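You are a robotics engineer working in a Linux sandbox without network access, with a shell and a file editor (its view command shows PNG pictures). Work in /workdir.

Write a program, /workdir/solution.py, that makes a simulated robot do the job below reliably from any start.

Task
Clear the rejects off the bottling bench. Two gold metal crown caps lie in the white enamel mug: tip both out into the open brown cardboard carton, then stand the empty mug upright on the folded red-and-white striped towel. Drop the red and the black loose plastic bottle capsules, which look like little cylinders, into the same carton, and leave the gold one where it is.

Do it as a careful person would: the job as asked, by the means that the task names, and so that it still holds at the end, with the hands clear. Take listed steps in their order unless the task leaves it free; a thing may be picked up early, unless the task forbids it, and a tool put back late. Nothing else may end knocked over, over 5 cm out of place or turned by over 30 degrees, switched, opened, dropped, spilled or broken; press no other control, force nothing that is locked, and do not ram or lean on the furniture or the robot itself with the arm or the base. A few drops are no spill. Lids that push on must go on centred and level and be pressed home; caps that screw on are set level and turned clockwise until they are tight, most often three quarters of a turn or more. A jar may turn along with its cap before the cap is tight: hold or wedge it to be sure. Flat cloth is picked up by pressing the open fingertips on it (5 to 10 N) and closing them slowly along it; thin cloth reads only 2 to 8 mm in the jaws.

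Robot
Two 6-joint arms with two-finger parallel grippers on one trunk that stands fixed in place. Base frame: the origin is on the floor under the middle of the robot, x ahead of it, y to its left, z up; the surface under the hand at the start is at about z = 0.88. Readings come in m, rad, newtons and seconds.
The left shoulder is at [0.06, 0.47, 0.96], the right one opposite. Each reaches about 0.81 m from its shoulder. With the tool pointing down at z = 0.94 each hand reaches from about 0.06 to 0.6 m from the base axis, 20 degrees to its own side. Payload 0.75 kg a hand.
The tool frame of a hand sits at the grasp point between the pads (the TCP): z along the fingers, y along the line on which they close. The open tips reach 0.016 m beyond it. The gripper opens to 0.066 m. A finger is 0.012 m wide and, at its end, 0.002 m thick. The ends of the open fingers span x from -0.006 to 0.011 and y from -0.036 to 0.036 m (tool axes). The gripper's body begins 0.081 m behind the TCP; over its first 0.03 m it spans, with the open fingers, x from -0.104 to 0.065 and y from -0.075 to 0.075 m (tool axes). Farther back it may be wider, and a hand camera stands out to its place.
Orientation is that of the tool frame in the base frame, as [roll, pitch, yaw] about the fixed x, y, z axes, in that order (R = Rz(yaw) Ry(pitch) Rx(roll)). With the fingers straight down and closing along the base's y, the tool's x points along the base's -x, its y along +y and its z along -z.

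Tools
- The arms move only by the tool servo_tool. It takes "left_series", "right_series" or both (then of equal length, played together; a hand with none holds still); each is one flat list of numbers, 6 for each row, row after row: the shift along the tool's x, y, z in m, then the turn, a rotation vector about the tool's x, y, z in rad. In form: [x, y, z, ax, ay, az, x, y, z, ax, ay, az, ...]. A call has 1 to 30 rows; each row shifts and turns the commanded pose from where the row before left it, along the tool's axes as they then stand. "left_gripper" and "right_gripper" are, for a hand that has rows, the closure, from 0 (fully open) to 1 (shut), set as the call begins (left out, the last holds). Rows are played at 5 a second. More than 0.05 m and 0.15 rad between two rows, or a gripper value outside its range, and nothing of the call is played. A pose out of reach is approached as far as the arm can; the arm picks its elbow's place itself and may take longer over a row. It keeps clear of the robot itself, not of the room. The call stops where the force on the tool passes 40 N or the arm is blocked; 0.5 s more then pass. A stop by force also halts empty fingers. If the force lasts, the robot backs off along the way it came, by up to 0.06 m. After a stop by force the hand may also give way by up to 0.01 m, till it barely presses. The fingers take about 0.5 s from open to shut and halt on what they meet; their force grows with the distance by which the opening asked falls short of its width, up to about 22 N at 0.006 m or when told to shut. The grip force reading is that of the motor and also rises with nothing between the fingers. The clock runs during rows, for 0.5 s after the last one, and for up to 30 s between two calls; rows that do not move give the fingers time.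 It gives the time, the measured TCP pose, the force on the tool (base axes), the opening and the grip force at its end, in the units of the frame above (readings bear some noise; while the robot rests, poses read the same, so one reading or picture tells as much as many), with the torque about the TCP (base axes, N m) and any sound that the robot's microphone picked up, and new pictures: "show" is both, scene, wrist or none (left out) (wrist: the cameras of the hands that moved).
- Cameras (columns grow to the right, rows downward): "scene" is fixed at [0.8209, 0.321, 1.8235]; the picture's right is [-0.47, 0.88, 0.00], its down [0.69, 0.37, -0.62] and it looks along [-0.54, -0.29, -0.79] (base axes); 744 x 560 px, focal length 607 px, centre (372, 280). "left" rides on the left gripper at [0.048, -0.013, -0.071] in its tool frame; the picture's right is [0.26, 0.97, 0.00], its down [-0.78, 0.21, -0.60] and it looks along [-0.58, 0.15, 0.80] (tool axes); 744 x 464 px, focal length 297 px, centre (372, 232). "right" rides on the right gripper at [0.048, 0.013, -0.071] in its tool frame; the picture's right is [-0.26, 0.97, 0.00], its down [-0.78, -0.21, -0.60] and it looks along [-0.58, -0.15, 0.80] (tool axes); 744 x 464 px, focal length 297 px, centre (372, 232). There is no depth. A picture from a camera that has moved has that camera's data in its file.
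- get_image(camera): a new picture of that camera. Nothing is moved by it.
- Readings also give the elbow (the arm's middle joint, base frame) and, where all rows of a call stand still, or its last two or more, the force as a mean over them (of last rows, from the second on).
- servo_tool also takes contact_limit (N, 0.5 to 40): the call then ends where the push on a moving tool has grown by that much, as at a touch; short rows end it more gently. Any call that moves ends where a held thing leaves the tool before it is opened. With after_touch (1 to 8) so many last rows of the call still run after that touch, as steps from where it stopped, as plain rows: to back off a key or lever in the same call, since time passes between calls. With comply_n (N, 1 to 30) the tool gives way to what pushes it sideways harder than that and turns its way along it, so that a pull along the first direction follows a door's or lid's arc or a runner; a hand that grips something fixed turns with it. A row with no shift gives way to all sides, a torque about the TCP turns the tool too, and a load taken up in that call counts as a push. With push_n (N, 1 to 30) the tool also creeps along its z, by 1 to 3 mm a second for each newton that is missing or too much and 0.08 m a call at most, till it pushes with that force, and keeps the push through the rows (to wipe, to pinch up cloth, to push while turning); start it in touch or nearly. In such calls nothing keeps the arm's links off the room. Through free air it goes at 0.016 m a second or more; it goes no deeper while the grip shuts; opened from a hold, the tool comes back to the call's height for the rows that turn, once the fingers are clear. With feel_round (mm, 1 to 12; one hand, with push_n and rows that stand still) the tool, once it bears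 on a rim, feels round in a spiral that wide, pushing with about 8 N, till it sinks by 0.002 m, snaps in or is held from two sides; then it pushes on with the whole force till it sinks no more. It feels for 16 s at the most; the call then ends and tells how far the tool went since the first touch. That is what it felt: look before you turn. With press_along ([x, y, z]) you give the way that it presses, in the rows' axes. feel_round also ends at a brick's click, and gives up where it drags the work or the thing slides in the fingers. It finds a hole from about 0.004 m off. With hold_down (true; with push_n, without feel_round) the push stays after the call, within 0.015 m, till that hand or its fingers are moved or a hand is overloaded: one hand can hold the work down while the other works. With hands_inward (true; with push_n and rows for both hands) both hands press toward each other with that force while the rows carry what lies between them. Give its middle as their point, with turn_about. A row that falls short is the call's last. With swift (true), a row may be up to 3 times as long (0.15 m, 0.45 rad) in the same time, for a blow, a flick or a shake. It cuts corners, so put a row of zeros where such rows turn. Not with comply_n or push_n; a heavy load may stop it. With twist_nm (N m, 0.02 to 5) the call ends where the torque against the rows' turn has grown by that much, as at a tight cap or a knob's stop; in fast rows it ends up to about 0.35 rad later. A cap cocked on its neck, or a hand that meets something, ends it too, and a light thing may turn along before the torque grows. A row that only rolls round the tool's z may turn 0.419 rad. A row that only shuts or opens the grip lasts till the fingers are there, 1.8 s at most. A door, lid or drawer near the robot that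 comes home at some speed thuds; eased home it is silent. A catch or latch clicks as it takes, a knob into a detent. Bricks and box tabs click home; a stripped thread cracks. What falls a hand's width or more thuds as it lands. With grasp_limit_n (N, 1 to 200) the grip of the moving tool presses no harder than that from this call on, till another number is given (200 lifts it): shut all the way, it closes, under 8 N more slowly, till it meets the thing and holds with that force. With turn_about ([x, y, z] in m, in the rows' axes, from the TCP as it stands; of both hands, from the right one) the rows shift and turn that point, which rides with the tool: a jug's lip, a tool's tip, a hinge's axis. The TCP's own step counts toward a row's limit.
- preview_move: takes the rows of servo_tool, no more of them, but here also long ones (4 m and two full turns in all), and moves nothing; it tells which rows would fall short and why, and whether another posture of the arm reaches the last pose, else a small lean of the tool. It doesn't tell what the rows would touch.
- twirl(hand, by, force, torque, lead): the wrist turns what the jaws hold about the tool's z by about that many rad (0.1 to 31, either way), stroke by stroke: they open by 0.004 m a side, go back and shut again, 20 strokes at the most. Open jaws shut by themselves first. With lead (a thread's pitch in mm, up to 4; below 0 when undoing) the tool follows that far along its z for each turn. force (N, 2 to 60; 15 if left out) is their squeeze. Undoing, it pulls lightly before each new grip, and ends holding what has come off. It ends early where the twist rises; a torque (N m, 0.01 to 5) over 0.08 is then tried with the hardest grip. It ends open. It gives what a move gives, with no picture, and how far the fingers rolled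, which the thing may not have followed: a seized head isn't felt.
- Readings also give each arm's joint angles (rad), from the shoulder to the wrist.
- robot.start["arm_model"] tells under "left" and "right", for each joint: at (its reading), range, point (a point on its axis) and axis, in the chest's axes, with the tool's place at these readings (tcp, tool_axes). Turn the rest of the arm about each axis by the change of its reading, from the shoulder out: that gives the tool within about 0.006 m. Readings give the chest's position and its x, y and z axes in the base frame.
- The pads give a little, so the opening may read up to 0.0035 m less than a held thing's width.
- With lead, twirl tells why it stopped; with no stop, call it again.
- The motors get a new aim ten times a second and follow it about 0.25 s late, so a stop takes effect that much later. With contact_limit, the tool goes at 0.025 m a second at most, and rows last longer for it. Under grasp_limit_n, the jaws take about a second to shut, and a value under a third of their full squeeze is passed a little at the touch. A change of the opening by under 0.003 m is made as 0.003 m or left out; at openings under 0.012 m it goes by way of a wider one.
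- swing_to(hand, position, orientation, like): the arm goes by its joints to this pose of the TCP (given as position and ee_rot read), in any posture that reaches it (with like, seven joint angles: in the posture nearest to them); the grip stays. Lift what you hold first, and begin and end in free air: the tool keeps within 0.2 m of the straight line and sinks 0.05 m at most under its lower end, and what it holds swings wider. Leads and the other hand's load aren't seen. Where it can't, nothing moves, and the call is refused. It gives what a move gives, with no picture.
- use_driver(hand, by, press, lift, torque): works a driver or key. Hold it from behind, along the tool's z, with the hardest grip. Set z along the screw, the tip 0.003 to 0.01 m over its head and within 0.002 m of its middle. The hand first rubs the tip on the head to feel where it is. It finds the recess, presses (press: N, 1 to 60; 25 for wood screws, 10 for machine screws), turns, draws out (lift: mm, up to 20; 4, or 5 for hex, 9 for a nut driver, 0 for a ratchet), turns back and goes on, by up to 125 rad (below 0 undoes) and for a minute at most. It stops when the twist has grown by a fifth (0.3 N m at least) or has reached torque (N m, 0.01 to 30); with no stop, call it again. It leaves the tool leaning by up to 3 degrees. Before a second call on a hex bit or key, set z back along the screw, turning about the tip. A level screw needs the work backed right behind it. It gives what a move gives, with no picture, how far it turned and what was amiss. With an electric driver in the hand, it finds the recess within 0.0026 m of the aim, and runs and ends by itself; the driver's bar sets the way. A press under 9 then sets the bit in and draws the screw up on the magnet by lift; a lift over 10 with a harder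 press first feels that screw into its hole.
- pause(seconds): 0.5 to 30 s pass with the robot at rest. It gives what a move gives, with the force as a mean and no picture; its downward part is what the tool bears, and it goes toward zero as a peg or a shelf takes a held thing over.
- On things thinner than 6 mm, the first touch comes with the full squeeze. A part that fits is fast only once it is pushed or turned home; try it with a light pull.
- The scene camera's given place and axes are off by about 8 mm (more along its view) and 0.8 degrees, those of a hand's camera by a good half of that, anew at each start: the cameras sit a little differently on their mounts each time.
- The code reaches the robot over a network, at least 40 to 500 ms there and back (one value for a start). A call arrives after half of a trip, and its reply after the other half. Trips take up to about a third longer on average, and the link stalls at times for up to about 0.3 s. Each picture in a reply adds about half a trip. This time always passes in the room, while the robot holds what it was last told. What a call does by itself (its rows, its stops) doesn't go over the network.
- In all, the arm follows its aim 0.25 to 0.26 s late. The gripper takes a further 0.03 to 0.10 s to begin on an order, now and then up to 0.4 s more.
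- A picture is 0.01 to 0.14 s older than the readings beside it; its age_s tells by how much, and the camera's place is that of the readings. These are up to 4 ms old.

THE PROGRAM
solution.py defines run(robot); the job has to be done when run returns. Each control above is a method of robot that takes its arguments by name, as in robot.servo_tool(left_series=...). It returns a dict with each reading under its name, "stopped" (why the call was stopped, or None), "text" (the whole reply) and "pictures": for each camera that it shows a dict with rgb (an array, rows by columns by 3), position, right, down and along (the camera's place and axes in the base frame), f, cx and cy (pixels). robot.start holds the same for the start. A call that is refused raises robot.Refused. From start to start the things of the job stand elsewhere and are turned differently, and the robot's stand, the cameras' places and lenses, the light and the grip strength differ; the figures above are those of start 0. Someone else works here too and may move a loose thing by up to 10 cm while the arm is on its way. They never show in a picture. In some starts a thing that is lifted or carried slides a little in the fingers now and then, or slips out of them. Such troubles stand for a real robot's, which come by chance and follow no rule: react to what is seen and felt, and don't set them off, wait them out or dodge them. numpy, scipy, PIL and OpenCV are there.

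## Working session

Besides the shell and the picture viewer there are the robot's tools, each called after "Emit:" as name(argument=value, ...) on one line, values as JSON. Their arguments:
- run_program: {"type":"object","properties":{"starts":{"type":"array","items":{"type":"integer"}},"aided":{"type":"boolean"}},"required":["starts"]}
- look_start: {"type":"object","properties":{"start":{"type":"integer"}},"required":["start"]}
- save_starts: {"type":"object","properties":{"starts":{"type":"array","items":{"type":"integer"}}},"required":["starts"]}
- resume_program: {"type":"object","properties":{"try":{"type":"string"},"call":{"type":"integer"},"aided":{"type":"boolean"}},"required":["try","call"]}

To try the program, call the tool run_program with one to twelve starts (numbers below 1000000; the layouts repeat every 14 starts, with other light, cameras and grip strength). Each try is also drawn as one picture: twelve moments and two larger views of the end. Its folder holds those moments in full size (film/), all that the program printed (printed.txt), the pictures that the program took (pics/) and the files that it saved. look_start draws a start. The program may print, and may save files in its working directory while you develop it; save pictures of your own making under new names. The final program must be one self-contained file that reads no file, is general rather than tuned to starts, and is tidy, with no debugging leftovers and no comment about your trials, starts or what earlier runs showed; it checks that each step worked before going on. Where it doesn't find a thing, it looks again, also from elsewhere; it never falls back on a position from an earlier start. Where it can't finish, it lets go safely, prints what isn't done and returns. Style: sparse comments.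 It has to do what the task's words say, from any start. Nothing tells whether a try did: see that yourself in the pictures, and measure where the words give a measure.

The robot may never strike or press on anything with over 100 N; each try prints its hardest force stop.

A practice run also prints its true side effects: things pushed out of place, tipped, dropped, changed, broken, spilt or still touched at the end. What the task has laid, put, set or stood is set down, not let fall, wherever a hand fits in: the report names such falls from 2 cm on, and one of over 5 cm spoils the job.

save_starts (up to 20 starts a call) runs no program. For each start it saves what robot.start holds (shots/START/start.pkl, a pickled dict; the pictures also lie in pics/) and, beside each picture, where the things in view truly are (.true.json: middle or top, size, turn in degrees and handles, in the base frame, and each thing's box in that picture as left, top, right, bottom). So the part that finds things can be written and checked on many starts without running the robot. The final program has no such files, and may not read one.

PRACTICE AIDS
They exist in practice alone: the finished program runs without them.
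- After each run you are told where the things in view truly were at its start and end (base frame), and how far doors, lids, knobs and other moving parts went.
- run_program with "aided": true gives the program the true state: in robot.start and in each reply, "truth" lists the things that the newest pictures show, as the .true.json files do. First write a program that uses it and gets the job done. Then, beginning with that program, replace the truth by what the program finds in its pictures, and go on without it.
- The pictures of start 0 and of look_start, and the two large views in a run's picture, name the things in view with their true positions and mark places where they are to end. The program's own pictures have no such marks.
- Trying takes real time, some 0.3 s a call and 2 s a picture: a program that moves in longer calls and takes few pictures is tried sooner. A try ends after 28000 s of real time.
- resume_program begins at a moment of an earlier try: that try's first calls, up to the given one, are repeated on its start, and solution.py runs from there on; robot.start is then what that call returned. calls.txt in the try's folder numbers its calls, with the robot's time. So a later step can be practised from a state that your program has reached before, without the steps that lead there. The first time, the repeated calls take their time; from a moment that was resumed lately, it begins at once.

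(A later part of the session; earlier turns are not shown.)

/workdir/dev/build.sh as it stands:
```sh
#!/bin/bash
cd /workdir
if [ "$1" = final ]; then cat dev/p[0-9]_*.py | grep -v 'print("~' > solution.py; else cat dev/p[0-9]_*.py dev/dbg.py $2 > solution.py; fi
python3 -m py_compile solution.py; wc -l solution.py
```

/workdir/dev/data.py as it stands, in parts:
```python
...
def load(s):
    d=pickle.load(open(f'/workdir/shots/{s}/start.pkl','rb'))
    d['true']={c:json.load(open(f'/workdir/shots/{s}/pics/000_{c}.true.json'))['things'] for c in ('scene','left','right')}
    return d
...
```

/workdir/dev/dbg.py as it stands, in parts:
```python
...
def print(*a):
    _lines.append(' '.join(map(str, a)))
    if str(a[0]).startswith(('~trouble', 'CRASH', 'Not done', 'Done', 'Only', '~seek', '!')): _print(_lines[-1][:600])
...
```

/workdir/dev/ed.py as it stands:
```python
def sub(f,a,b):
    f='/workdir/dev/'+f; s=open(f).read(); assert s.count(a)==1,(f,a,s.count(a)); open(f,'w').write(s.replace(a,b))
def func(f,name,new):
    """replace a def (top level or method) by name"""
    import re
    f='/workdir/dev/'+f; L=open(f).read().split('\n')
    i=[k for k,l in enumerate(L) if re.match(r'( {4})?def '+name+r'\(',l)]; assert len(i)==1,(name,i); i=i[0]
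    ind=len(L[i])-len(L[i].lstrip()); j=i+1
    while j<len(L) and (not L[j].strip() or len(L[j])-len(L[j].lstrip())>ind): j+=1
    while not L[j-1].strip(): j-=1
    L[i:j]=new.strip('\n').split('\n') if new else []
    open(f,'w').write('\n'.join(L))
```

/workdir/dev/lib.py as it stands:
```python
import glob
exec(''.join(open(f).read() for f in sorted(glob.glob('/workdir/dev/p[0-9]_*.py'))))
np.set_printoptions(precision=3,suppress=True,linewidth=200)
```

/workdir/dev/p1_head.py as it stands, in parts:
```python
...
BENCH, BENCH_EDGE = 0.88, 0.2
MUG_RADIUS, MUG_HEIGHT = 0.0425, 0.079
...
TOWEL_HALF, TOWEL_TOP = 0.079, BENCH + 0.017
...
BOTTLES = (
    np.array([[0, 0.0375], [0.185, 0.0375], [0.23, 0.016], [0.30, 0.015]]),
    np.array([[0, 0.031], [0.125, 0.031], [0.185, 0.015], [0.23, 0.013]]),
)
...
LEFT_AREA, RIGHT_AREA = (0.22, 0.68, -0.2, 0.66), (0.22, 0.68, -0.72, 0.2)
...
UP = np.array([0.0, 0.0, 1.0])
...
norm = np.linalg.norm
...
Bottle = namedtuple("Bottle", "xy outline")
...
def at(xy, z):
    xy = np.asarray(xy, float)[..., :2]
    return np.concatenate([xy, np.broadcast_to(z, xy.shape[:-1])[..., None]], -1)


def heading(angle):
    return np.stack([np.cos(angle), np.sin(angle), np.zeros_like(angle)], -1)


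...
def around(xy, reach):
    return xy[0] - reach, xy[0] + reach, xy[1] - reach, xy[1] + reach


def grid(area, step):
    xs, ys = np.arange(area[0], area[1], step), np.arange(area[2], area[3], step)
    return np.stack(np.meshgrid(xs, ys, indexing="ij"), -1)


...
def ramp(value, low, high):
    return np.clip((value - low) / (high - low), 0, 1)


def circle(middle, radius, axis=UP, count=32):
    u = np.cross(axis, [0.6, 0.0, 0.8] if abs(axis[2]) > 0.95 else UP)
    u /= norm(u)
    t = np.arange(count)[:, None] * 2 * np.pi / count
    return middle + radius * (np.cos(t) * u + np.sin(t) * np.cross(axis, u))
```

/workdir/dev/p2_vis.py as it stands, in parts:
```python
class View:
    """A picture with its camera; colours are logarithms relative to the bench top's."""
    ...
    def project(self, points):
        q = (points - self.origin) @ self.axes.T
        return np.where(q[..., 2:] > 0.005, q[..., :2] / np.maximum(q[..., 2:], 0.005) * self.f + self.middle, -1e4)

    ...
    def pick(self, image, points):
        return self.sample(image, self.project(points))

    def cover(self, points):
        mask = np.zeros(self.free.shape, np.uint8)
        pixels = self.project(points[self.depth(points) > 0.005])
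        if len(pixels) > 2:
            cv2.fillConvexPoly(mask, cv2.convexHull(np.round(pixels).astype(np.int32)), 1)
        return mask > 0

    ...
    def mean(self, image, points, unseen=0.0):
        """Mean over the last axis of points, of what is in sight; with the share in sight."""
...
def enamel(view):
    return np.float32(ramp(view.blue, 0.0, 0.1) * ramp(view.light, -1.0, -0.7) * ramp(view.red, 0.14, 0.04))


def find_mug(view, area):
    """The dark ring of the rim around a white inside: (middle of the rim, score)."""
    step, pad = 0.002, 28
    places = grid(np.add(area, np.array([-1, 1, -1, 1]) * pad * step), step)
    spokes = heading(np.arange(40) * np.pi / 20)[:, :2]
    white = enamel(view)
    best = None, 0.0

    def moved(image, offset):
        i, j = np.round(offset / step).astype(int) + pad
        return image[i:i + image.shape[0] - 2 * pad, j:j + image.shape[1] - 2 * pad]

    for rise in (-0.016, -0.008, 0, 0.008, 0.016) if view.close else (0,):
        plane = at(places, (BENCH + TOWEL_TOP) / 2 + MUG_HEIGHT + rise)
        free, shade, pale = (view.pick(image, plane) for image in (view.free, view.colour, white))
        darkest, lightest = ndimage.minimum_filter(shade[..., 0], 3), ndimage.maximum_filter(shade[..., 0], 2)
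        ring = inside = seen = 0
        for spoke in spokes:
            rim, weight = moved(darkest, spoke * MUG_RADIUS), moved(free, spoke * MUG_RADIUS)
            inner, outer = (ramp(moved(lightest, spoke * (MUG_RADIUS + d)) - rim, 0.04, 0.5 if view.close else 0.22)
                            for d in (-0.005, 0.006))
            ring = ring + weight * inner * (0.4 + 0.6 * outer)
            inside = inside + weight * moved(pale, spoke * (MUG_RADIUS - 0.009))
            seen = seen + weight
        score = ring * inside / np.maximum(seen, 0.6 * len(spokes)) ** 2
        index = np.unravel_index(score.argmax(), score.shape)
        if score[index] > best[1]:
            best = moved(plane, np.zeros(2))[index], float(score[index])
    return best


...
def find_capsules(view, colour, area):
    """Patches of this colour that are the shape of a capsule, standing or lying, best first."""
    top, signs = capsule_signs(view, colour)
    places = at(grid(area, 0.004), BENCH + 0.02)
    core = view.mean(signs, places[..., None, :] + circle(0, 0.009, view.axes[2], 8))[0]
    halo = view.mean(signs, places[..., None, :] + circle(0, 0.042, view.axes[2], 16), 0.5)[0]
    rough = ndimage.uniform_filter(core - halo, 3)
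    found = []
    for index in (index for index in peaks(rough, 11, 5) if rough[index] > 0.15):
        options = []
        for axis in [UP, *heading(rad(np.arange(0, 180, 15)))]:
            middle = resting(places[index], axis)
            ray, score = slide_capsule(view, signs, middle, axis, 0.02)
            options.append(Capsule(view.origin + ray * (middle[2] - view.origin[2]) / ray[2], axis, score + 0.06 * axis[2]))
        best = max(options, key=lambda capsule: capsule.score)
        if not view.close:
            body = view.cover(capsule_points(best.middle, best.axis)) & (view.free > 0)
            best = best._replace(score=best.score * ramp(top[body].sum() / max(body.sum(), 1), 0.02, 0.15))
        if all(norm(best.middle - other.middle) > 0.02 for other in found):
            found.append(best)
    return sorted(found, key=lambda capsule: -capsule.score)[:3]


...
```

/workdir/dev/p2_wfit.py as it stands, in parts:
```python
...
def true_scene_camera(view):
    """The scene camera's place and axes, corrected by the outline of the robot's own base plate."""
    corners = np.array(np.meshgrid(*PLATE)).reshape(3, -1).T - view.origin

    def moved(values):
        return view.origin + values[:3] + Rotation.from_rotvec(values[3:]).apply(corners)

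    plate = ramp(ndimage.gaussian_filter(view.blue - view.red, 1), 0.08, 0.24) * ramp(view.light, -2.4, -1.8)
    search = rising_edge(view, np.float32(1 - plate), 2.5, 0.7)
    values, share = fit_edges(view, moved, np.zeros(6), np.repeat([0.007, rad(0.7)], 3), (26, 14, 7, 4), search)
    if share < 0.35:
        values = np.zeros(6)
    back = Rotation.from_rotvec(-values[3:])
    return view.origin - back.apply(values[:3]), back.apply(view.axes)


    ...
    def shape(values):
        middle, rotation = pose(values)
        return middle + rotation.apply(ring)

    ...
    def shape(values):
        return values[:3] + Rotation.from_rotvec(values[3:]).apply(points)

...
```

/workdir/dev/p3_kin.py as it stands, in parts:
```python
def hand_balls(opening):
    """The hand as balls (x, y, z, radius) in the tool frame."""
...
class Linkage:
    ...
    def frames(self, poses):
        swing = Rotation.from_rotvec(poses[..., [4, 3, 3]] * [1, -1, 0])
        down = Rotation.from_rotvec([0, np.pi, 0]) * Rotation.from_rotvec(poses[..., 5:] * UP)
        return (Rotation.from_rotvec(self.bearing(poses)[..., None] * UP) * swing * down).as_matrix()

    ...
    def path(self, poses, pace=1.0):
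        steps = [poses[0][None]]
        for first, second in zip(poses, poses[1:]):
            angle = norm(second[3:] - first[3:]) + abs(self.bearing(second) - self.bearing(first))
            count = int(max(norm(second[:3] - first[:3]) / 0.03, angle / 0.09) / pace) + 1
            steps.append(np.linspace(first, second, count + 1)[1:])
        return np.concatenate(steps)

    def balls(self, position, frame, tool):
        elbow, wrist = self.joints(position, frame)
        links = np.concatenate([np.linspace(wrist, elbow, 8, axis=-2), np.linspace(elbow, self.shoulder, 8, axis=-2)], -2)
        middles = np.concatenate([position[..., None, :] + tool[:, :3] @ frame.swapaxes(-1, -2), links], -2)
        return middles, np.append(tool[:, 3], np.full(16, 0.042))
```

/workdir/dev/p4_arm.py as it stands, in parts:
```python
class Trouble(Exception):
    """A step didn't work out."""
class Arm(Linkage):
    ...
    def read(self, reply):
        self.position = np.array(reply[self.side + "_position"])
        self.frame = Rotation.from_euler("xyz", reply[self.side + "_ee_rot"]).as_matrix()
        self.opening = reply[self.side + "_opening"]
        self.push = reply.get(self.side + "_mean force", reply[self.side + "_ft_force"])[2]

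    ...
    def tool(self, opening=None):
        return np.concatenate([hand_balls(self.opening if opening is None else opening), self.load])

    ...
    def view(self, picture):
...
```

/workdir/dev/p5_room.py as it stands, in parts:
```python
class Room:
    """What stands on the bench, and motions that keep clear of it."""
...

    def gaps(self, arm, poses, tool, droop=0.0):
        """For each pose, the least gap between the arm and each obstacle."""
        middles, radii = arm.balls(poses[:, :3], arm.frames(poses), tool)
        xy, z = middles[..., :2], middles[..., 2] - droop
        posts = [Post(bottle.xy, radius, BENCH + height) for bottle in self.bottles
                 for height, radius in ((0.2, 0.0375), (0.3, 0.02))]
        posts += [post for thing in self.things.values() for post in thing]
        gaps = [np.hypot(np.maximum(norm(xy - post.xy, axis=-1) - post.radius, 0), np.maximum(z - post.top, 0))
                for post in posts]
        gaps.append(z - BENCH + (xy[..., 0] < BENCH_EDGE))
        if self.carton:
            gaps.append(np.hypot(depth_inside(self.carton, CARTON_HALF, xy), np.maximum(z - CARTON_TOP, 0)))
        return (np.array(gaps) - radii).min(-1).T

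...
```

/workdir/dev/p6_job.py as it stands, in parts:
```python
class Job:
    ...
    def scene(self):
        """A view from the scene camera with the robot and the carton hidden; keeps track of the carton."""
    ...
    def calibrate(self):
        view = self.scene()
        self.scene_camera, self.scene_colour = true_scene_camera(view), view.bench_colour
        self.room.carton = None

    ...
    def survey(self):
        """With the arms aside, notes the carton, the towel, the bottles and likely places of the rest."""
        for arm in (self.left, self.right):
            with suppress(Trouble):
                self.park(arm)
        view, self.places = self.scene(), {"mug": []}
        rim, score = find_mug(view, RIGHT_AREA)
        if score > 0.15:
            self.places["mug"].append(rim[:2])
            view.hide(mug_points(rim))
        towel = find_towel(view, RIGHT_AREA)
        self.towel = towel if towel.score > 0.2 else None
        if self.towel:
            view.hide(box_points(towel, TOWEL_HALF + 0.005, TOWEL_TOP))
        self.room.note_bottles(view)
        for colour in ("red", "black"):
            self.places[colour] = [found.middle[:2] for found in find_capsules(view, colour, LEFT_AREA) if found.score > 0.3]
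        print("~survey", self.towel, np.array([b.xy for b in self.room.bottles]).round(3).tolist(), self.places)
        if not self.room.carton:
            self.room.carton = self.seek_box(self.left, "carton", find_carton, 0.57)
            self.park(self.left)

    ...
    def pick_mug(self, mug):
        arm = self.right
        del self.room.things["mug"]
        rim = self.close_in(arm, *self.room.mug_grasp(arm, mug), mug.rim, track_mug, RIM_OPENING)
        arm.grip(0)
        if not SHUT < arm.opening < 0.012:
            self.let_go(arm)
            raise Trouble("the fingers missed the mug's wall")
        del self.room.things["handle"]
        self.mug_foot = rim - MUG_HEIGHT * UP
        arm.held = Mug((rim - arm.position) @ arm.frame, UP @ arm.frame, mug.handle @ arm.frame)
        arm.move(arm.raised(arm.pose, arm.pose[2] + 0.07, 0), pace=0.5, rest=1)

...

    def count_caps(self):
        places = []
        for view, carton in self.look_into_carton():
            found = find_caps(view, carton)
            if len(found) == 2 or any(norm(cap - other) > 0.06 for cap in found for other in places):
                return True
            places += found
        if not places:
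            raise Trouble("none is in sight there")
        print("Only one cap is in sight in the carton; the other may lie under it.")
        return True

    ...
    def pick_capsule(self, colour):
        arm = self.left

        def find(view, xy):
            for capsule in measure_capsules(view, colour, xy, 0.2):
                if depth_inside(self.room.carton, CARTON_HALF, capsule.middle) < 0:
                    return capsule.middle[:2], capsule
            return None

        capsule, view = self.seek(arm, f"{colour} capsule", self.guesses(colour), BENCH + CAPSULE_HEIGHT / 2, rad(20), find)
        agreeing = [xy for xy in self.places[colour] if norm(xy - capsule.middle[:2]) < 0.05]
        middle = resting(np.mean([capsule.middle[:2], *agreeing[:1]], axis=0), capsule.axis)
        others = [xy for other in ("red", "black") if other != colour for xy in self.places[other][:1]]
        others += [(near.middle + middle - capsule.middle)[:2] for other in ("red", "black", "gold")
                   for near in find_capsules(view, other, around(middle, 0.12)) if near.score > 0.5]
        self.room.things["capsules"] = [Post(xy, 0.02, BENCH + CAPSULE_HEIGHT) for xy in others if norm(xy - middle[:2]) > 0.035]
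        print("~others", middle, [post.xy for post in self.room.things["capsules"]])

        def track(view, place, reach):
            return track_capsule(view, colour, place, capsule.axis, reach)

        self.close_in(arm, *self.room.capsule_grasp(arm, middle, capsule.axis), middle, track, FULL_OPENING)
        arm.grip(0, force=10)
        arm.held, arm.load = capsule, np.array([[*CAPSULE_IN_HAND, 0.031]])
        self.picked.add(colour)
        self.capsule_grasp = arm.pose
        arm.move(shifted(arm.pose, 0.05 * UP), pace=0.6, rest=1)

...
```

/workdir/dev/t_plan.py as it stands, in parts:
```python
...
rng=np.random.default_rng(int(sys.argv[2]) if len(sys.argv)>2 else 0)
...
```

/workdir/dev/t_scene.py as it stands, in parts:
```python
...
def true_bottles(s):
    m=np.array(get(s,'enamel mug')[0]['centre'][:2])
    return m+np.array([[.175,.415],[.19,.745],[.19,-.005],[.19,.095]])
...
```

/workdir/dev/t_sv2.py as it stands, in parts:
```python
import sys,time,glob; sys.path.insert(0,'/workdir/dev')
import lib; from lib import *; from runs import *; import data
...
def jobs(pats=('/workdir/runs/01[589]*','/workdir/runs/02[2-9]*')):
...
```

View /tmp/a.png

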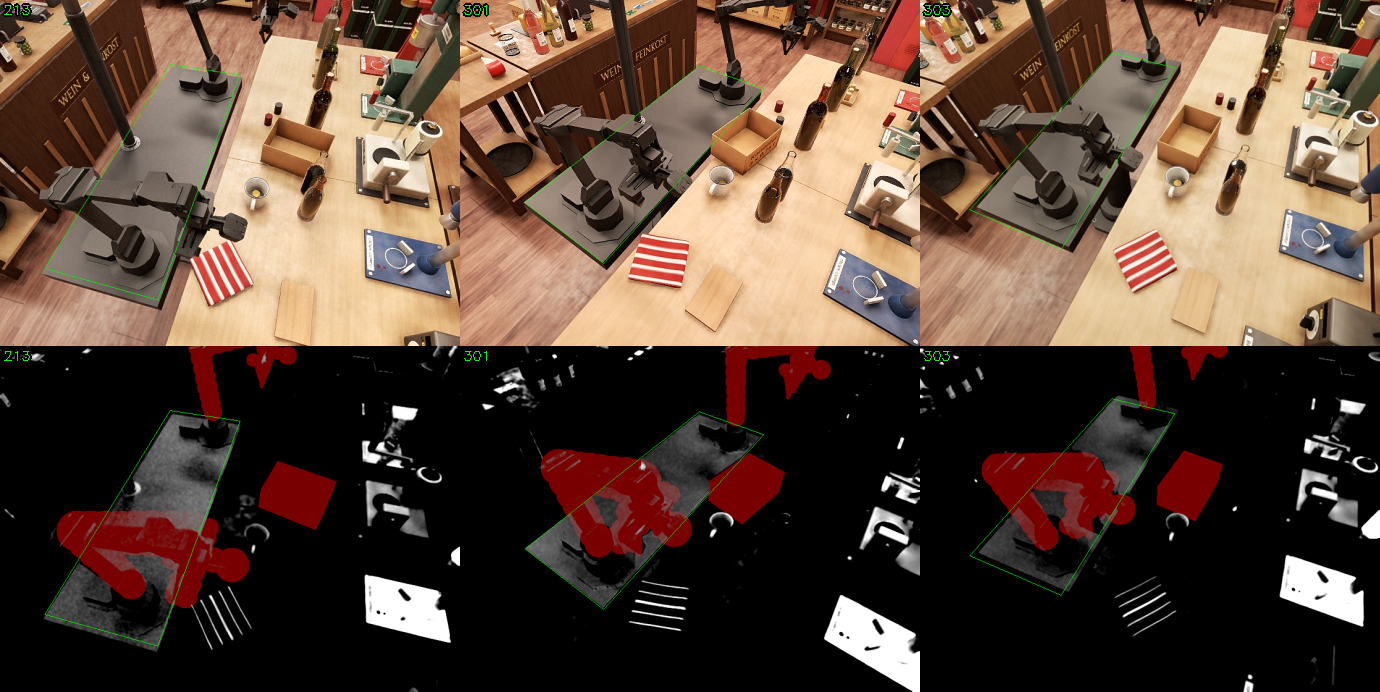

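```bash
cd /workdir; cat > /tmp/e.py <<'E'
import sys; sys.path.insert(0,'/workdir/dev')
from ed import *
sub('p2_wfit.py','''    plate = ramp(ndimage.gaussian_filter(view.blue - view.red, 1), 0.08, 0.24) * ramp(view.light, -2.4, -1.8)
''','''    grey = ndimage.gaussian_filter(view.blue - view.red, 1)
    level = max(np.median(grey[view.cover(view.origin + corners) & (view.free > 0)]), 0.05)
    plate = ramp(grey, 0.25 * level, 0.8 * level) * ramp(view.light, -2.4, -1.8)
    print("~plate", level)
''')
E
python3 /tmp/e.py
cat > dev/t_sv3.py <<'E'
import sys; sys.path.insert(0,'/workdir/dev')
from t_sv2 import *
def saved():
    for s in data.STARTS:
        d=data.load(s)
        class R(Fake):
            def get_image(s,camera): return {'pictures':{'scene':s.start['pictures']['scene']}}
        job=Job(R(d)); job.park=lambda arm:None
        yield s,job,lambda:None
if __name__=='__main__':
    fe=lib.fit_edges; sh=[]; lv=[]
    def spy(*a):
        r=fe(*a); sh.append(r[1]); return r
    lib.fit_edges=spy; lib.print=lambda *a: lv.append(a[1]) if a[0]=='~plate' else None
    R=[]
    for s,job,parked in chain(jobs(),saved()):
        job.calibrate(); parked(); v=job.scene()
        m=np.array(data.get(s,'enamel mug')[0]['centre'][:2])+[0,.016]; c=np.array(data.get(s,'empty waste carton')[0]['centre'][:2])
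        r1,s1=find_mug(v,around(m,0.05)); r,sc=find_mug(v,RIGHT_AREA)
        R.append((s,lv[-1],sh[-1],norm(job.room.carton.xy-c)*1000,norm(r1[:2]-m)*1000,s1,sc))
        pickle.dump((v,m),open(f'/tmp/sv_{len(R)}.pkl','wb')) if 0 else None
    R=np.array(R); print(np.percentile(R[:,1:],[0,5,50,95,100],axis=0))
    print(R[(R[:,2]<0.7)|(R[:,3]>12)|(R[:,5]<0.3)|(R[:,6]>R[:,5]+0.02)])
E
time python3 dev/t_sv3.py
```

```text
[[ 0.099  0.801  0.138  0.     0.211  0.21 ]
 [ 0.126  0.891  0.761  2.     0.315  0.31 ]
 [ 0.239  0.967  2.603  6.325  0.602  0.605]
 [ 0.36   0.988  6.597 10.398  0.813  0.813]
 [ 0.397  0.99  13.162 14.     0.883  0.883]]
[[206.      0.152   0.964   3.835  11.662   0.259   0.267]
 [212.      0.288   0.881  13.162   8.246   0.702   0.684]
 [213.      0.12    0.948   4.192   6.325   0.258   0.247]
 [214.      0.178   0.967   1.201   6.      0.572   0.594]
 [303.      0.107   0.969   9.606   6.325   0.211   0.21 ]
 [308.      0.211   0.949   5.449   5.657   0.614   0.645]
 [  1.      0.099   0.943   6.627   5.657   0.263   0.263]
 [ 18.      0.241   0.967   1.911   4.472   0.58    0.6  ]
 [ 20.      0.239   0.967   3.779   0.      0.6     0.624]
 [ 32.      0.345   0.801   1.225   4.      0.629   0.654]
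 [ 37.      0.252   0.949   1.984   7.211   0.616   0.649]
 [ 38.      0.232   0.982   2.519   6.325   0.524   0.548]
 [ 42.      0.322   0.967   0.138   6.325   0.708   0.728]
 [ 49.      0.21    0.988   4.243  10.      0.629   0.656]
 [ 55.      0.274   0.966   4.248   5.657   0.255   0.274]]
real	6m2.336s
user	6m17.366s
sys	0m14.867s
```

```bash
cd /workdir; cat > /tmp/t.py <<'E'
import sys; sys.path.insert(0,'/workdir/dev')
from t_sv3 import *; from show import sheet
V=[]
for s,job,parked in chain(jobs(),saved()):
    job.calibrate(); parked(); v=job.scene()
    m=np.array(data.get(s,'enamel mug')[0]['centre'][:2])+[0,.016]
    p=job.robot.get_image('scene')['pictures']['scene']
    pickle.dump((s,dict(p),v.origin,v.axes,v.bench_colour,v.free>0.5,m,job.room.carton and tuple(job.room.carton)),open(f'/tmp/sv/{len(V):03}.pkl','wb')); V.append(s)
E
mkdir -p /tmp/sv; timeout 570 python3 /tmp/t.py
cat > dev/sv.py <<'E'
import sys,glob,pickle; sys.path.insert(0,'/workdir/dev')
import lib; from lib import *; import data
lib.print=lambda *a:None
def views(only=None):
    for f in sorted(glob.glob('/tmp/sv/*.pkl')):
        s,p,o,ax,bc,free,m,c=pickle.load(open(f,'rb'))
        if only and s not in only: continue
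        v=View(p,bc); v.origin,v.axes,v.free=o,ax,np.float32(free); v.rgb=p['rgb']
        yield s,v,m
E
cat > /tmp/t.py <<'E'
import sys; sys.path.insert(0,'/workdir/dev')
from sv import *
T=[]
for s,v,m in views((206,213,303,1,55,311,302)):
    r,sc=find_mug(v,around(m,0.03)); u,w=np.int32(v.project(r))
    cr=lambda a:cv2.resize(a[w-35:w+45,u-40:u+40],(200,200),interpolation=cv2.INTER_CUBIC)
    g=lambda a:np.uint8(np.clip(np.dstack([a]*3)*255,0,255))
    T.append(np.vstack([cr(v.rgb[...,::-1]),g(cr(enamel(v))),g(cr(np.exp(v.colour[...,0])))]))
    c=circle(r,MUG_RADIUS-0.009); print(s,round(sc,2),[np.percentile(v.pick(i,c),[20,50,80]).round(2) for i in (v.blue,v.red,v.light,enamel(v))])
cv2.imwrite('/tmp/a.png',np.hstack(T))
E
python3 /tmp/t.py
```

```text
206 0.26 [array([0.03, 0.07, 0.11]), array([-0.06, -0.03, -0.01]), array([-0.67, -0.24, -0.1 ]), array([0.29, 0.7 , 1.  ])]
213 0.26 [array([-0.  ,  0.05,  0.09]), array([-0.05, -0.01,  0.03]), array([-0.46, -0.18, -0.09]), array([0.03, 0.47, 0.94])]
302 0.88 [array([0.18, 0.24, 0.27]), array([-0.14, -0.12, -0.08]), array([-0.33,  0.03,  0.17]), array([1., 1., 1.])]
303 0.21 [array([-0.04,  0.07,  0.11]), array([-0.07, -0.05,  0.03]), array([-0.33, -0.12, -0.03]), array([0.  , 0.7 , 0.99])]
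311 0.37 [array([0.05, 0.09, 0.13]), array([-0.06, -0.02,  0.01]), array([-0.58, -0.25, -0.11]), array([0.  , 0.93, 1.  ])]
1 0.26 [array([0.09, 0.15, 0.19]), array([-0.02,  0.01,  0.06]), array([-0.18, -0.07,  0.02]), array([0.68, 0.94, 1.  ])]
55 0.26 [array([0.12, 0.16, 0.22]), array([-0.12, -0.08, -0.03]), array([-0.53, -0.17,  0.14]), array([0.99, 1.  , 1.  ])]
```

View /tmp/a.png

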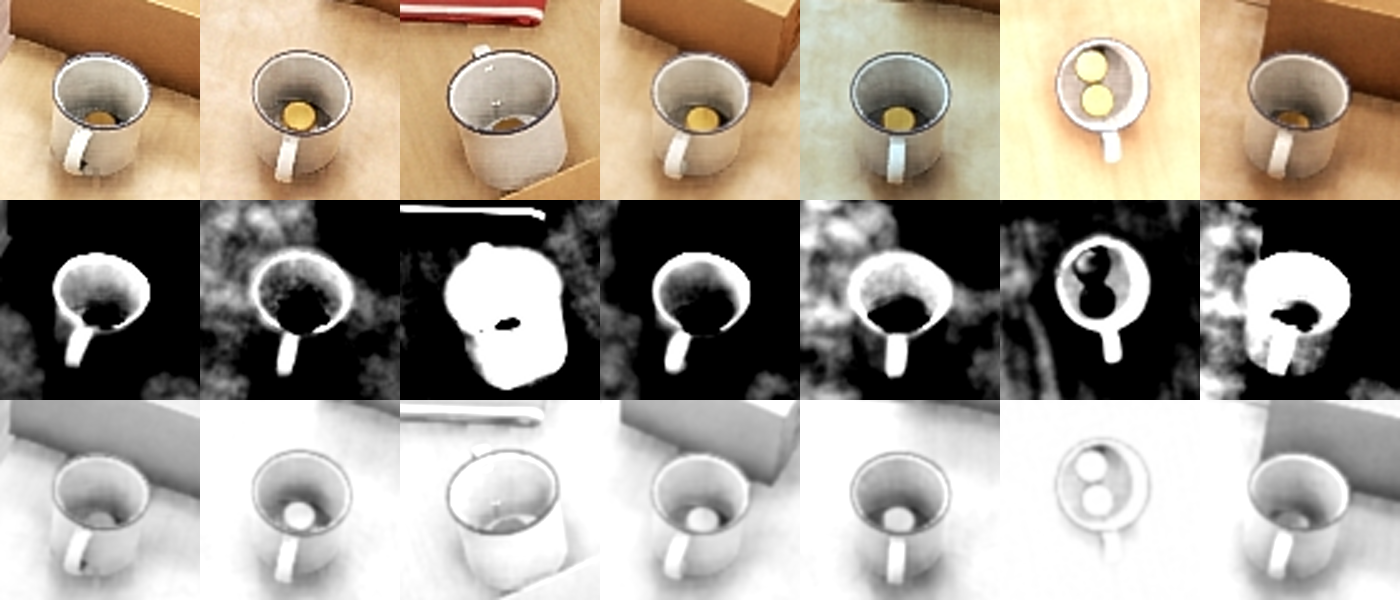

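```bash
cd /workdir; cat > /tmp/t.py <<'E'
import sys; sys.path.insert(0,'/workdir/dev')
from sv import *
def maps(view,area):
    step, pad = 0.002, 28
    places = grid(np.add(area, np.array([-1, 1, -1, 1]) * pad * step), step)
    spokes = heading(np.arange(40) * np.pi / 20)[:, :2]
    def moved(image, offset):
        i, j = np.round(offset / step).astype(int) + pad
        return image[i:i + image.shape[0] - 2 * pad, j:j + image.shape[1] - 2 * pad]
    plane = at(places, (BENCH + TOWEL_TOP) / 2 + MUG_HEIGHT)
    free, shade, pale = (view.pick(image, plane) for image in (view.free, view.colour, enamel(view)))
    darkest, lightest = ndimage.minimum_filter(shade[..., 0], 3), ndimage.maximum_filter(shade[..., 0], 2)
    out={}
    for lo,hi in ((0.04,0.22),(0.02,0.12)):
      for d_in in (0.009,0.004):
        ring = inside = seen = both = 0
        for spoke in spokes:
            rim, weight = moved(darkest, spoke * MUG_RADIUS), moved(free, spoke * MUG_RADIUS)
            inner, outer = (ramp(moved(lightest, spoke * (MUG_RADIUS + d)) - rim, lo, hi) for d in (-0.005, 0.006))
            r=weight * inner * (0.4 + 0.6 * outer); p=moved(pale, spoke * (MUG_RADIUS - d_in))
            ring = ring + r; inside = inside + weight * p; both=both+r*p; seen = seen + weight
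        n=np.maximum(seen, 0.6 * len(spokes))
        out[hi,d_in,'sep']=ring*inside/n**2; out[hi,d_in,'both']=both/n
    return moved(plane,np.zeros(2)),out
R={}
for s,v,m in views():
    P,out=maps(v,RIGHT_AREA); near=norm(P[...,:2]-m,axis=-1)
    for k,sc in out.items(): R.setdefault(k,[]).append((s,sc[near<0.018].max(),sc[near>0.05].max()))
for k,r in R.items():
    r=np.array(r); i=np.argsort(r[:,1]-r[:,2])[:3]; print(k,np.percentile(r[:,1],[0,5,50]),np.percentile(r[:,2],[50,95,100]),r[i].round(2).tolist())
E
python3 /tmp/t.py
```

```text
(0.22, 0.009, 'sep') [0.21  0.31  0.605] [0.248 0.327 0.391] [[311.0, 0.36, 0.38], [55.0, 0.26, 0.27], [303.0, 0.21, 0.19]]
(0.22, 0.009, 'both') [0.251 0.311 0.631] [0.296 0.355 0.417] [[55.0, 0.25, 0.31], [306.0, 0.28, 0.32], [303.0, 0.27, 0.28]]
(0.22, 0.004, 'sep') [0.263 0.382 0.693] [0.198 0.28  0.328] [[55.0, 0.26, 0.17], [306.0, 0.4, 0.25], [303.0, 0.31, 0.15]]
(0.22, 0.004, 'both') [0.241 0.345 0.679] [0.239 0.315 0.361] [[55.0, 0.24, 0.22], [306.0, 0.29, 0.26], [303.0, 0.27, 0.18]]
(0.12, 0.009, 'sep') [0.32  0.471 0.698] [0.327 0.48  0.603] [[55.0, 0.35, 0.33], [303.0, 0.32, 0.29], [213.0, 0.37, 0.3]]
(0.12, 0.009, 'both') [0.374 0.5   0.707] [0.377 0.48  0.58 ] [[303.0, 0.37, 0.39], [55.0, 0.38, 0.38], [213.0, 0.45, 0.39]]
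(0.12, 0.004, 'sep') [0.447 0.598 0.794] [0.273 0.393 0.505] [[55.0, 0.45, 0.24], [64.0, 0.6, 0.34], [306.0, 0.58, 0.3]]
(0.12, 0.004, 'both') [0.46  0.572 0.791] [0.313 0.396 0.497] [[55.0, 0.46, 0.32], [64.0, 0.57, 0.38], [311.0, 0.54, 0.34]]
```

```bash
cd /workdir; cat > /tmp/e.py <<'E'
import sys; sys.path.insert(0,'/workdir/dev')
from ed import *
f='p2_vis.py'
sub(f,'''    white = enamel(view)
    best = None, 0.0
''','''    white = enamel(view)
    contrast, inset = ((0.04, 0.5), 0.009) if view.close else ((0.02, 0.12), 0.004)
    best = None, 0.0
''')
sub(f,'''            inner, outer = (ramp(moved(lightest, spoke * (MUG_RADIUS + d)) - rim, 0.04, 0.5 if view.close else 0.22)
                            for d in (-0.005, 0.006))''','''            inner, outer = (ramp(moved(lightest, spoke * (MUG_RADIUS + d)) - rim, *contrast) for d in (-0.005, 0.006))''')
sub(f,'(MUG_RADIUS - 0.009))','(MUG_RADIUS - inset))')
sub('p6_job.py','if score > 0.15:','if score > 0.3:')
E
python3 /tmp/e.py
cat > dev/t_sv4.py <<'E'
import sys; sys.path.insert(0,'/workdir/dev')
from sv import *
import collections
miss=collections.Counter(); n=0
for s,v,m in views():
    job=Job.__new__(Job); job.left=job.right=None; job.park=lambda a:None; job.scene=lambda:v; job.room=Room(); job.room.carton=1
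    job.survey(); n+=1; out=[]
    if not job.places['mug'] or norm(job.places['mug'][0]-m)>0.02: out.append(f"mug {job.places['mug']}")
    tw=np.array(data.get(s,'folded tea towel')[0]['centre'][:2])
    if not job.towel or norm(job.towel.xy-tw)>0.015: out.append(f"towel {job.towel and norm(job.towel.xy-tw).round(3)}")
    my=m[1]-0.016
    B=m*[1,0]+[0,my]+np.array([[0.19,0.745],[0.175,0.415],[0.19,-0.005],[0.19,0.105],[0.18,1.045]])
    got=np.array([b.xy for b in job.room.bottles]); D=norm(got[:,None]-B,axis=-1)
    ph=got[D.min(1)>0.04]; ph=ph[(ph[:,0]<m[0]+0.15)]
    if len(ph): out.append(f'phantom {(ph-m).round(2).tolist()}')
    for k in np.where(D.min(0)[:4]>0.04)[0]: miss[int(k)]+=1; out.append(f'missed{k}')
    K=np.array([c['centre'][:2] for c in data.get(s,'shrink capsule')])
    for c in ('red','black'):
        if not job.places[c] or norm(K-job.places[c][0],axis=1).min()>0.03: out.append(c)
    if out: print(s,s%14,*out,end=' | ')
print(n,miss)
E
time python3 dev/t_sv4.py
```

```text
138 12 missed0 | 201 5 missed3 | 202 6 phantom [[0.09, -0.27]] missed0 | 204 8 red | 206 10 missed0 missed3 | 208 12 black | 212 2 missed0 | 300 6 missed0 | 301 7 black | 302 8 missed0 missed2 | 303 9 missed0 black | 304 10 missed3 | 305 11 phantom [[0.06, 0.16]] | 307 13 missed0 | 308 0 missed3 | 310 2 missed0 | 0 0 missed0 | 6 6 missed0 | 7 7 missed0 | 8 8 missed0 | 9 9 missed3 | 11 11 red black | 14 0 missed0 | 15 1 missed0 | 17 3 missed0 | 18 4 black | 20 6 phantom [[0.14, -0.23]] missed0 | 27 13 missed0 | 28 0 black | 29 1 black | 31 3 phantom [[0.13, 0.39]] missed0 missed1 | 35 7 missed3 | 41 13 missed0 | 45 3 missed3 | 48 6 phantom [[0.1, -0.25]] missed0 | 52 10 missed3 | 54 12 red | 60 4 missed0 | 61 5 missed0 | 62 6 phantom [[0.14, -0.02]] missed0 missed2 red black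 | 64 8 black | 65 9 missed3 | 67 11 missed3 | 69 13 missed0 | 75 5 missed0 missed3 | 76 6 missed3 | 77 7 missed0 | 78 8 missed0 | 114 Counter({0: 28, 3: 12, 2: 2, 1: 1})
real	3m7.199s
user	3m3.246s
sys	0m7.616s
```

```bash
cd /workdir; cat dev/t_plan.py; cat dev/audit.py | head -40
```

```text
import sys,time;sys.path.insert(0,'/workdir/dev')
from lib import *;import lib;lib.print=lambda *a:None;from data import *;from t_scene import true_bottles
class Mock(Arm):
    def move(s,*poses,opening=None,**k):
        if opening is not None: s.opening=opening
        if poses:
            st=s.path([s.pose,*poses]);s.rows+=len(st)
            g=s.room.gaps(s,st,hand_balls(s.opening));s.least=min(s.least,g[:,:8].min())
            s.pose=poses[-1].copy()
def trial(s,rng,move):
    class R: start=load(s)
    room=Room();r,l=Mock(R,'right'),Mock(R,'left')
    for a in(r,l):a.pose=np.r_[0.27, 0.58 * np.sign(a.shoulder[1]), 1.14, 0.1, 0, 0]
    for a in(r,l):a.rows=0;a.least=1;a.room=room
    mug=np.array(get(s,'enamel mug')[0]['centre'][:2])+[0,.016];C=get(s,'empty waste carton')[0];T=np.array(get(s,'folded tea towel')[0]['centre'][:2])
    allc=np.array(sorted(c['centre'][:2] for c in get(s,'shrink capsule')));caps=allc[:2].copy()
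    B=true_bottles(s);room.bottles=[Bottle(b,BOTTLES[0]) for b in B];car=Box(np.array(C['centre'][:2]),rad(C['yaw']),1);note=''
    for _ in range(1000 if move else 0):
        d=heading(rng.uniform(0,7))[:2]*rng.uniform(.04,.1);m,c,t,k=mug,car,T,caps.copy()
        if move=='mug':m=mug+d
        if move=='carton':c=car._replace(xy=car.xy+d)
        if move=='towel':t=T+d
        if move=='cap':k[rng.integers(2)]+=d
        ok=(depth_inside(c,CARTON_HALF,m)<-.06 and (depth_inside(c,CARTON_HALF,k)<-.035).all() and (depth_inside(c,CARTON_HALF,B)<-.05).all() and norm(m-t)>.15
            and norm(B-m,axis=1).min()>.1 and norm(B[:,None]-k,axis=2).min()>.075 and norm(k[0]-k[1])>.055 and k[:,0].min()>.25 and m[0]>.27 and t[0]>.29 and box_points(c,CARTON_HALF,1)[:,0].min()>.2)
        if ok: mug,car,T,caps=m,c,t,k;note=f'{move} {d}';break
    room.carton=car;out=f'{s:2d} {note:24s}';D=lambda p:np.degrees(p[3:]).round().astype(int)
    try:
        M=Mug(at(mug,BENCH+MUG_HEIGHT),UP,np.array([0,-1.,0]))
        room.things['mug']=[Post(mug,.044,.958),Post(mug+[0,-.058],.018,.958)]
        room.travel(r,room.viewpoint(r,M.rim,0,.17));out+=f'view{D(r.pose)}'
        room.things['mug'].pop(0);h,g=room.mug_grasp(r,M);out+=f' grasp{D(g)}'
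        room.travel(r,h);r.move(g,opening=.046);r.opening=.003;del room.things['mug'];F=r.frames(g)
        ax=F[2]*[1,0,1];H=Mug(RIM_IN_HAND,ax/norm(ax),M.handle@F);mid=H.rim-H.axis*.039
        r.load=np.array([[*mid,.058],[*(mid+.052*H.handle),.032]]);r.move(r.raised(g,g[2]+.07,0))
        P=room.tipping(r,H);F=r.frames(P[4]);a=F@H.axis;dn=a*a[2]-UP;land=(P[4][:3]+F@H.rim+.041*dn/norm(dn))[:2]+THROW*a[:2]/norm(a[:2])
        out+=f' tip z{P[1][2]:.2f} m{depth_inside(car,CARTON_HALF,land):.3f} gap{room.gaps(r,r.path(P),r.tool()).min():.3f}'
        room.travel(r,P[0]);r.move(*P);r.move(*P[::-1])
        a,p=room.standing(r,H,at(T,TOWEL_TOP));room.travel(r,a);r.move(p);out+=f' stand{D(p)}'
        room.things['mug']=[Post(T,.075,.975)];taken=[]
        room.travel(r,np.r_[.27,-.58,1.14,.1,0,0]);room.things['g']=[Post(allc[-1],.02,.93)] if len(allc)>2 else []
        for i in(0,1): room.things[i]=[Post(caps[i],.022,.93)]
        for i in(0,1):
            K=Capsule(at(caps[i],.905),UP,1)
            room.travel(l,room.viewpoint(l,K.middle,rad(20),.17),opening=.066);del room.things[i]
            h,g=room.capsule_grasp(l,K.middle,K.axis);out+=f' cap{D(g)} {room.gaps(l,l.path([h,g]),l.tool())[:,[0,1,2,3,-1]].min():.3f}'
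            room.travel(l,h);l.move(g,opening=.032);l.load=np.array([[.003,0,.006,.031]]);l.move(shifted(g,.05*UP))
            a,p=room.dropping(l,taken);room.travel(l,a);l.move(p);l.move(a);taken.append(p[:2]);l.load=np.zeros((0,4));out+=f' z{p[2]:.2f}';room.travel(l,room.overlook(l,at(box_edges(car.xy,car.yaw,CARTON_HALF-.012,6)[0],BENCH))[0],opening=.066);room.travel(l,np.r_[.27,.58,1.14,.1,0,0])
    except Trouble as t: out+=f' TROUBLE {t}'
    print(out,f'rows {r.rows} {l.rows} bottle {r.least:.3f} {l.least:.3f}',flush=True)
rng=np.random.default_rng(int(sys.argv[2]) if len(sys.argv)>2 else 0)
for move in sys.argv[1].split(','):
    for s in range(14): trial(s,rng,None if move=='none' else move)
import sys; sys.path.insert(0,'/workdir/dev')
from lib import *; from runs import *; import data
for run in sys.argv[1:]:
    s=int(run.split('start')[1].split('_')[0]); start,log=pickle.load(open(run+'/log.pkl','rb'))
    m=np.array(data.get(s,'enamel mug')[0]['centre'][:2]); C=data.get(s,'empty waste carton')[0]
    carton=Box(np.array(C['centre'][:2]),rad(C['yaw']),1)
    out=f'{s} L{s%14} t={[o["clock"] for _,_,o in log if "clock" in o][-1]:.0f} n={len(log)}'
    if os.path.exists(run+'/paths.pkl'):
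        best={}
        for n,side,steps,tool,off in pickle.load(open(run+'/paths.pkl','rb')):
            k=Linkage(start,side); mid,r=k.balls(steps[:,:3]+np.minimum(off,0)*UP,k.frames(steps),tool); xy,z=mid[...,:2],mid[...,2]
            g={}
            for name,d,o in (('cork1',(.175,.415),0),('cork2',(.19,.745),0),('j1',(.19,-.005),1),('j2',(.19,.095),1)):
                H=np.linspace(0,BOTTLES[o][-1,0],30); R=np.interp(H,*BOTTLES[o].T)
                g['b']=min(g.get('b',9),(np.hypot(np.maximum(norm(xy-m-d,axis=-1)[...,None]-R,0),z[...,None]-BENCH-H).min(-1)-r).min())
            g['c']=(np.hypot(depth_inside(carton,CARTON_HALF,xy),np.maximum(z-CARTON_TOP,0))-r).min()
            g['g']=(np.hypot(np.maximum(norm(xy-m-(.19,.585),axis=-1)-.018,0),np.maximum(z-.93,0))-r).min()
            for key,v in g.items():
                if v<best.get((side[0],key),(9,))[0]: best[side[0],key]=(v,n)
        out+=' gaps '+' '.join(f'{a}{b}:{v*1000:.0f}@{n}' for (a,b),(v,n) in sorted(best.items()) if v<0.08)
    caps=[[t['centre'] for t in o['truth'] if t['name']=='crown cap'] for _,_,o in log if o.get('truth')]
    caps=[c for c in caps if len(c)==2]
    if caps:
        u=(carton.xy-[.06,-.47])/norm(carton.xy-[.06,-.47])
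        out+=' caps '+' '.join(f'({(c[:2]-carton.xy)@u*1000:.0f},{(c[:2]-carton.xy)@[-u[1],u[0]]*1000:.0f})' for c in caps[-1])
    for n,(name,kw,o) in enumerate(log,1):
        ex=[l for l in o['text'].split('\n') if not l.startswith(('left_','right_','chest','clock','taken')) and 'allow a turn' not in l and l.strip() and l!='done']
        if ex: out+=f' #{n}'+str(ex)[:70]
    print(out)
```

```bash
cd /workdir; python3 dev/audit.py runs/018* runs/019* runs/022* | sed 's/ #.*//' | sort -k2,2V | cut -c1-150
```

```text
210 L0 t=240 n=113 gaps lb:42@100 lc:30@104 lg:62@95 rc:33@30
308 L0 t=221 n=104 gaps lb:42@93 lc:31@72 lg:63@87 rc:29@26
211 L1 t=194 n=96 gaps lb:71@82 lc:26@62 lg:52@85 rc:38@20
309 L1 t=193 n=111 gaps lb:70@95 lc:26@72 lg:51@100 rc:37@21
212 L2 t=234 n=121 gaps lb:72@108 lc:27@114 rc:27@19
310 L2 t=207 n=113 gaps lb:72@102 lc:27@81 rc:28@19
213 L3 t=253 n=120 gaps lb:33@111 lc:19@113 rb:39@30 rc:56@30
311 L3 t=267 n=116 gaps lb:24@77 lc:24@107
200 L4 t=197 n=102 gaps lc:36@95 rc:27@27
214 L4 t=167 n=100 gaps lc:33@93 rc:27@27
201 L5 t=219 n=108 gaps lb:68@96 lc:32@101 rc:38@26
215 L5 t=203 n=110 gaps lb:67@96 lc:33@103 rc:32@21
202 L6 t=172 n=107 gaps lc:27@93 rc:45@27
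216 L6 t=166 n=106 gaps lc:27@91 rc:44@19
300 L6 t=217 n=135 gaps lb:79@124 lc:27@130 rc:44@27
203 L7 t=172 n=107 gaps lb:64@96 lc:29@100 rc:27@25
301 L7 t=202 n=112 gaps lb:78@101 lc:23@98 rc:31@12
204 L8 t=176 n=111 gaps lb:42@71 lc:26@66 rc:34@25
302 L8 t=207 n=114 gaps lb:42@72 lc:27@69 rc:33@23
205 L9 t=198 n=107 gaps lb:68@91 lc:27@100 lg:65@93 rc:24@12
205 L9 t=204 n=111 gaps lb:68@93 lc:27@104 lg:67@98 rc:23@11
303 L9 t=256 n=146 gaps lb:69@137 lc:9@139 lg:65@125 rb:62@40 rc:22@31
206 L10 t=226 n=113 gaps lb:59@74 lc:20@79 rc:27@13
304 L10 t=224 n=118 gaps lb:58@74 lc:23@80 rc:31@10
207 L11 t=167 n=96 gaps lb:61@58 lc:25@89 lg:58@62 rc:34@20
305 L11 t=183 n=104 gaps lb:62@62 lc:31@97 lg:58@66 rc:37@23
208 L12 t=200 n=123 gaps lc:21@116 rc:15@24
306 L12 t=198 n=119 gaps lc:31@111 rc:15@21
209 L13 t=206 n=115 gaps lb:67@76 lc:28@110 rc:21@24
307 L13 t=176 n=99 gaps lb:68@65 lc:29@69 rc:20@18
```

```bash
cd /workdir; python3 - <<'E'
s=open('dev/t_plan.py').read()
s=s.replace("g=s.room.gaps(s,st,hand_balls(s.opening));s.least=min(s.least,g[:,:8].min())",
"""mid,r=s.balls(st[:,:3]-0.01*UP,s.frames(st),s.tool());xy,z=mid[...,:2],mid[...,2]
            for i,(b,o) in enumerate(s.true):
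                H=np.linspace(0,BOTTLES[o][-1,0],30); R=np.interp(H,*BOTTLES[o].T)
                g=(np.hypot(np.maximum(norm(xy-b,axis=-1)[...,None]-R,0),z[...,None]-BENCH-H).min(-1)-r).min()
                if g<s.least: s.least=g; s.where=(i,np.round(poses[-1],2).tolist())""")
s=s.replace("B=true_bottles(s);room.bottles=[Bottle(b,BOTTLES[0]) for b in B];",
"""TB=[(mug-[0,.016]+d,o) for d,o in (((.175,.415),0),((.19,.745),0),((.19,-.005),1),((.19,.095),1))];B=np.array([b for b,o in TB]);r.true=l.true=TB
    P=B.copy();mode=sys.argv[3]
    if mode=='noise': P+=rng.normal(0,0.02,P.shape)
    if mode[0]=='d': P=np.delete(P,[int(c) for c in mode[1:]],0)
    room.bottles=[Bottle(b,BOTTLES[0]) for b in P];""")
s=s.replace("print(out,f'rows {r.rows} {l.rows} bottle {r.least:.3f} {l.least:.3f}',flush=True)",
"""
    for a in (r,l):
        if a.least<0.03: print(s,note,a.side,round(a.least,3),a.where,flush=True)
    if 'TROUBLE' in out: print(s,out[out.index('TROUBLE'):])""".lstrip('\n '))
open('dev/t_plan2.py','w').write(s)
E
for m in d13 d0 d2 noise; do echo == $m; timeout 280 python3 dev/t_plan2.py none 0 $m & [ $m = d0 ] && wait; done 2>&1 | cut -c1-120; wait
```

```text
== d13
== d0
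0  left 0.027 (0, [0.44, 0.34, 0.91, 0.52, 0.0, 0.0])
3  right 0.02 (0, [0.5, 0.09, 1.21, 2.36, 0.0, 0.79])
3  left 0.02 (0, [0.52, 0.07, 1.0, 0.44, 0.0, 0.0])
== d2
== noise
```

```bash
cd /workdir; cat > /tmp/e.py <<'E'
import sys; sys.path.insert(0,'/workdir/dev')
from ed import *
sub('p5_room.py','''    def gaps(self''','''    def rule_out(self, xy, reach):
        """Forgets what was taken for a bottle at a place where something else has been found."""
        self.bottles = [bottle for bottle in self.bottles if norm(bottle.xy - xy[:2]) > reach]

    def gaps(self''')
sub('p6_job.py','''        del self.room.things["mug"]
''','''        del self.room.things["mug"]
        self.room.rule_out(mug.rim, 0.07)
''')
sub('p6_job.py','''        others = [xy for other''','''        self.room.rule_out(middle, 0.04)
        others = [xy for other''')
sub('p6_job.py','''    def count_caps(self):
        places = []
''','''    def count_caps(self):
        if not self.tipped:
            raise Trouble("they weren't tipped out")
        places = []
''')
E
python3 /tmp/e.py
cat > /tmp/t.py <<'E'
import sys; sys.path.insert(0,'/workdir/dev')
from sv import *
R=[]
for s,v,m in views():
    job=Job.__new__(Job); job.left=job.right=None; job.park=lambda a:None; job.scene=lambda:v; job.room=Room(); job.room.carton=1
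    K=np.array([c['centre'][:2] for c in data.get(s,'shrink capsule')]); fc=lib.find_capsules
    def spy(view,colour,area):
        r=fc(view,colour,area)
        for c in r:
            ring=c.middle+circle(0,0.045,view.axes[2],24)
            R.append((s,colour=='red',norm(K-c.middle[:2],axis=1).min()<0.03,c.score,c.middle[0],*[view.mean(np.float32((view.light>a)&(np.abs(view.red)<b)),ring,1)[0] for a,b in((-0.3,0.12),(-0.4,0.15))]))
        return r
    lib.find_capsules=spy; job.survey(); lib.find_capsules=fc
R=np.array(R,float); np.save('/tmp/R.npy',R); R=R[R[:,3]>0.25]
for k in (5,6):
    for t in (1,0): print(k,t,np.percentile(R[R[:,2]==t,k],[0,2,10,50,80,95,100]))
print(np.percentile(R[R[:,2]==1,3],[0,2,5,10,50]))
E
python3 /tmp/t.py
```

```text
5 1 [0.551 0.556 0.805 1.    1.    1.    1.   ]
5 0 [0.02  0.02  0.022 0.316 0.469 0.91  1.   ]
6 1 [0.551 0.589 0.848 1.    1.    1.    1.   ]
6 0 [0.02  0.02  0.042 0.354 0.592 0.97  1.   ]
[0.281 0.377 0.532 0.622 0.742]
```

```bash
cd /workdir; cat > /tmp/e.py <<'E'
import sys; sys.path.insert(0,'/workdir/dev')
from ed import *
sub('p2_vis.py','''            best = best._replace(score=best.score * ramp(top[body].sum() / max(body.sum(), 1), 0.02, 0.15))
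''','''            lit = top[body].sum() / max(body.sum(), 1)
            bare = np.float32((view.light > -0.3) & (np.abs(view.red) < 0.12))
            on_bench = view.mean(bare, circle(best.middle, 0.045, view.axes[2]), 1)[0]
            best = best._replace(score=best.score * ramp(lit, 0.02, 0.15) * ramp(on_bench, 0.3, 0.55))
''')
sub('p6_job.py','if found.score > 0.3]','if found.score > 0.25]')
E
python3 /tmp/e.py; dev/build.sh dev; sed -i "s/^    for k in np.where.*$//" dev/t_sv4.py; python3 dev/t_sv4.py
```

```text
1426 solution.py
202 6 phantom [[0.09, -0.27]] | 204 8 red | 305 11 phantom [[0.06, 0.16]] | 11 11 red | 20 6 phantom [[0.14, -0.23]] | 28 0 black | 29 1 black | 31 3 phantom [[0.13, 0.39]] | 48 6 phantom [[0.1, -0.25]] | 62 6 phantom [[0.14, -0.02]] red black | 64 8 black | 114 Counter()
```

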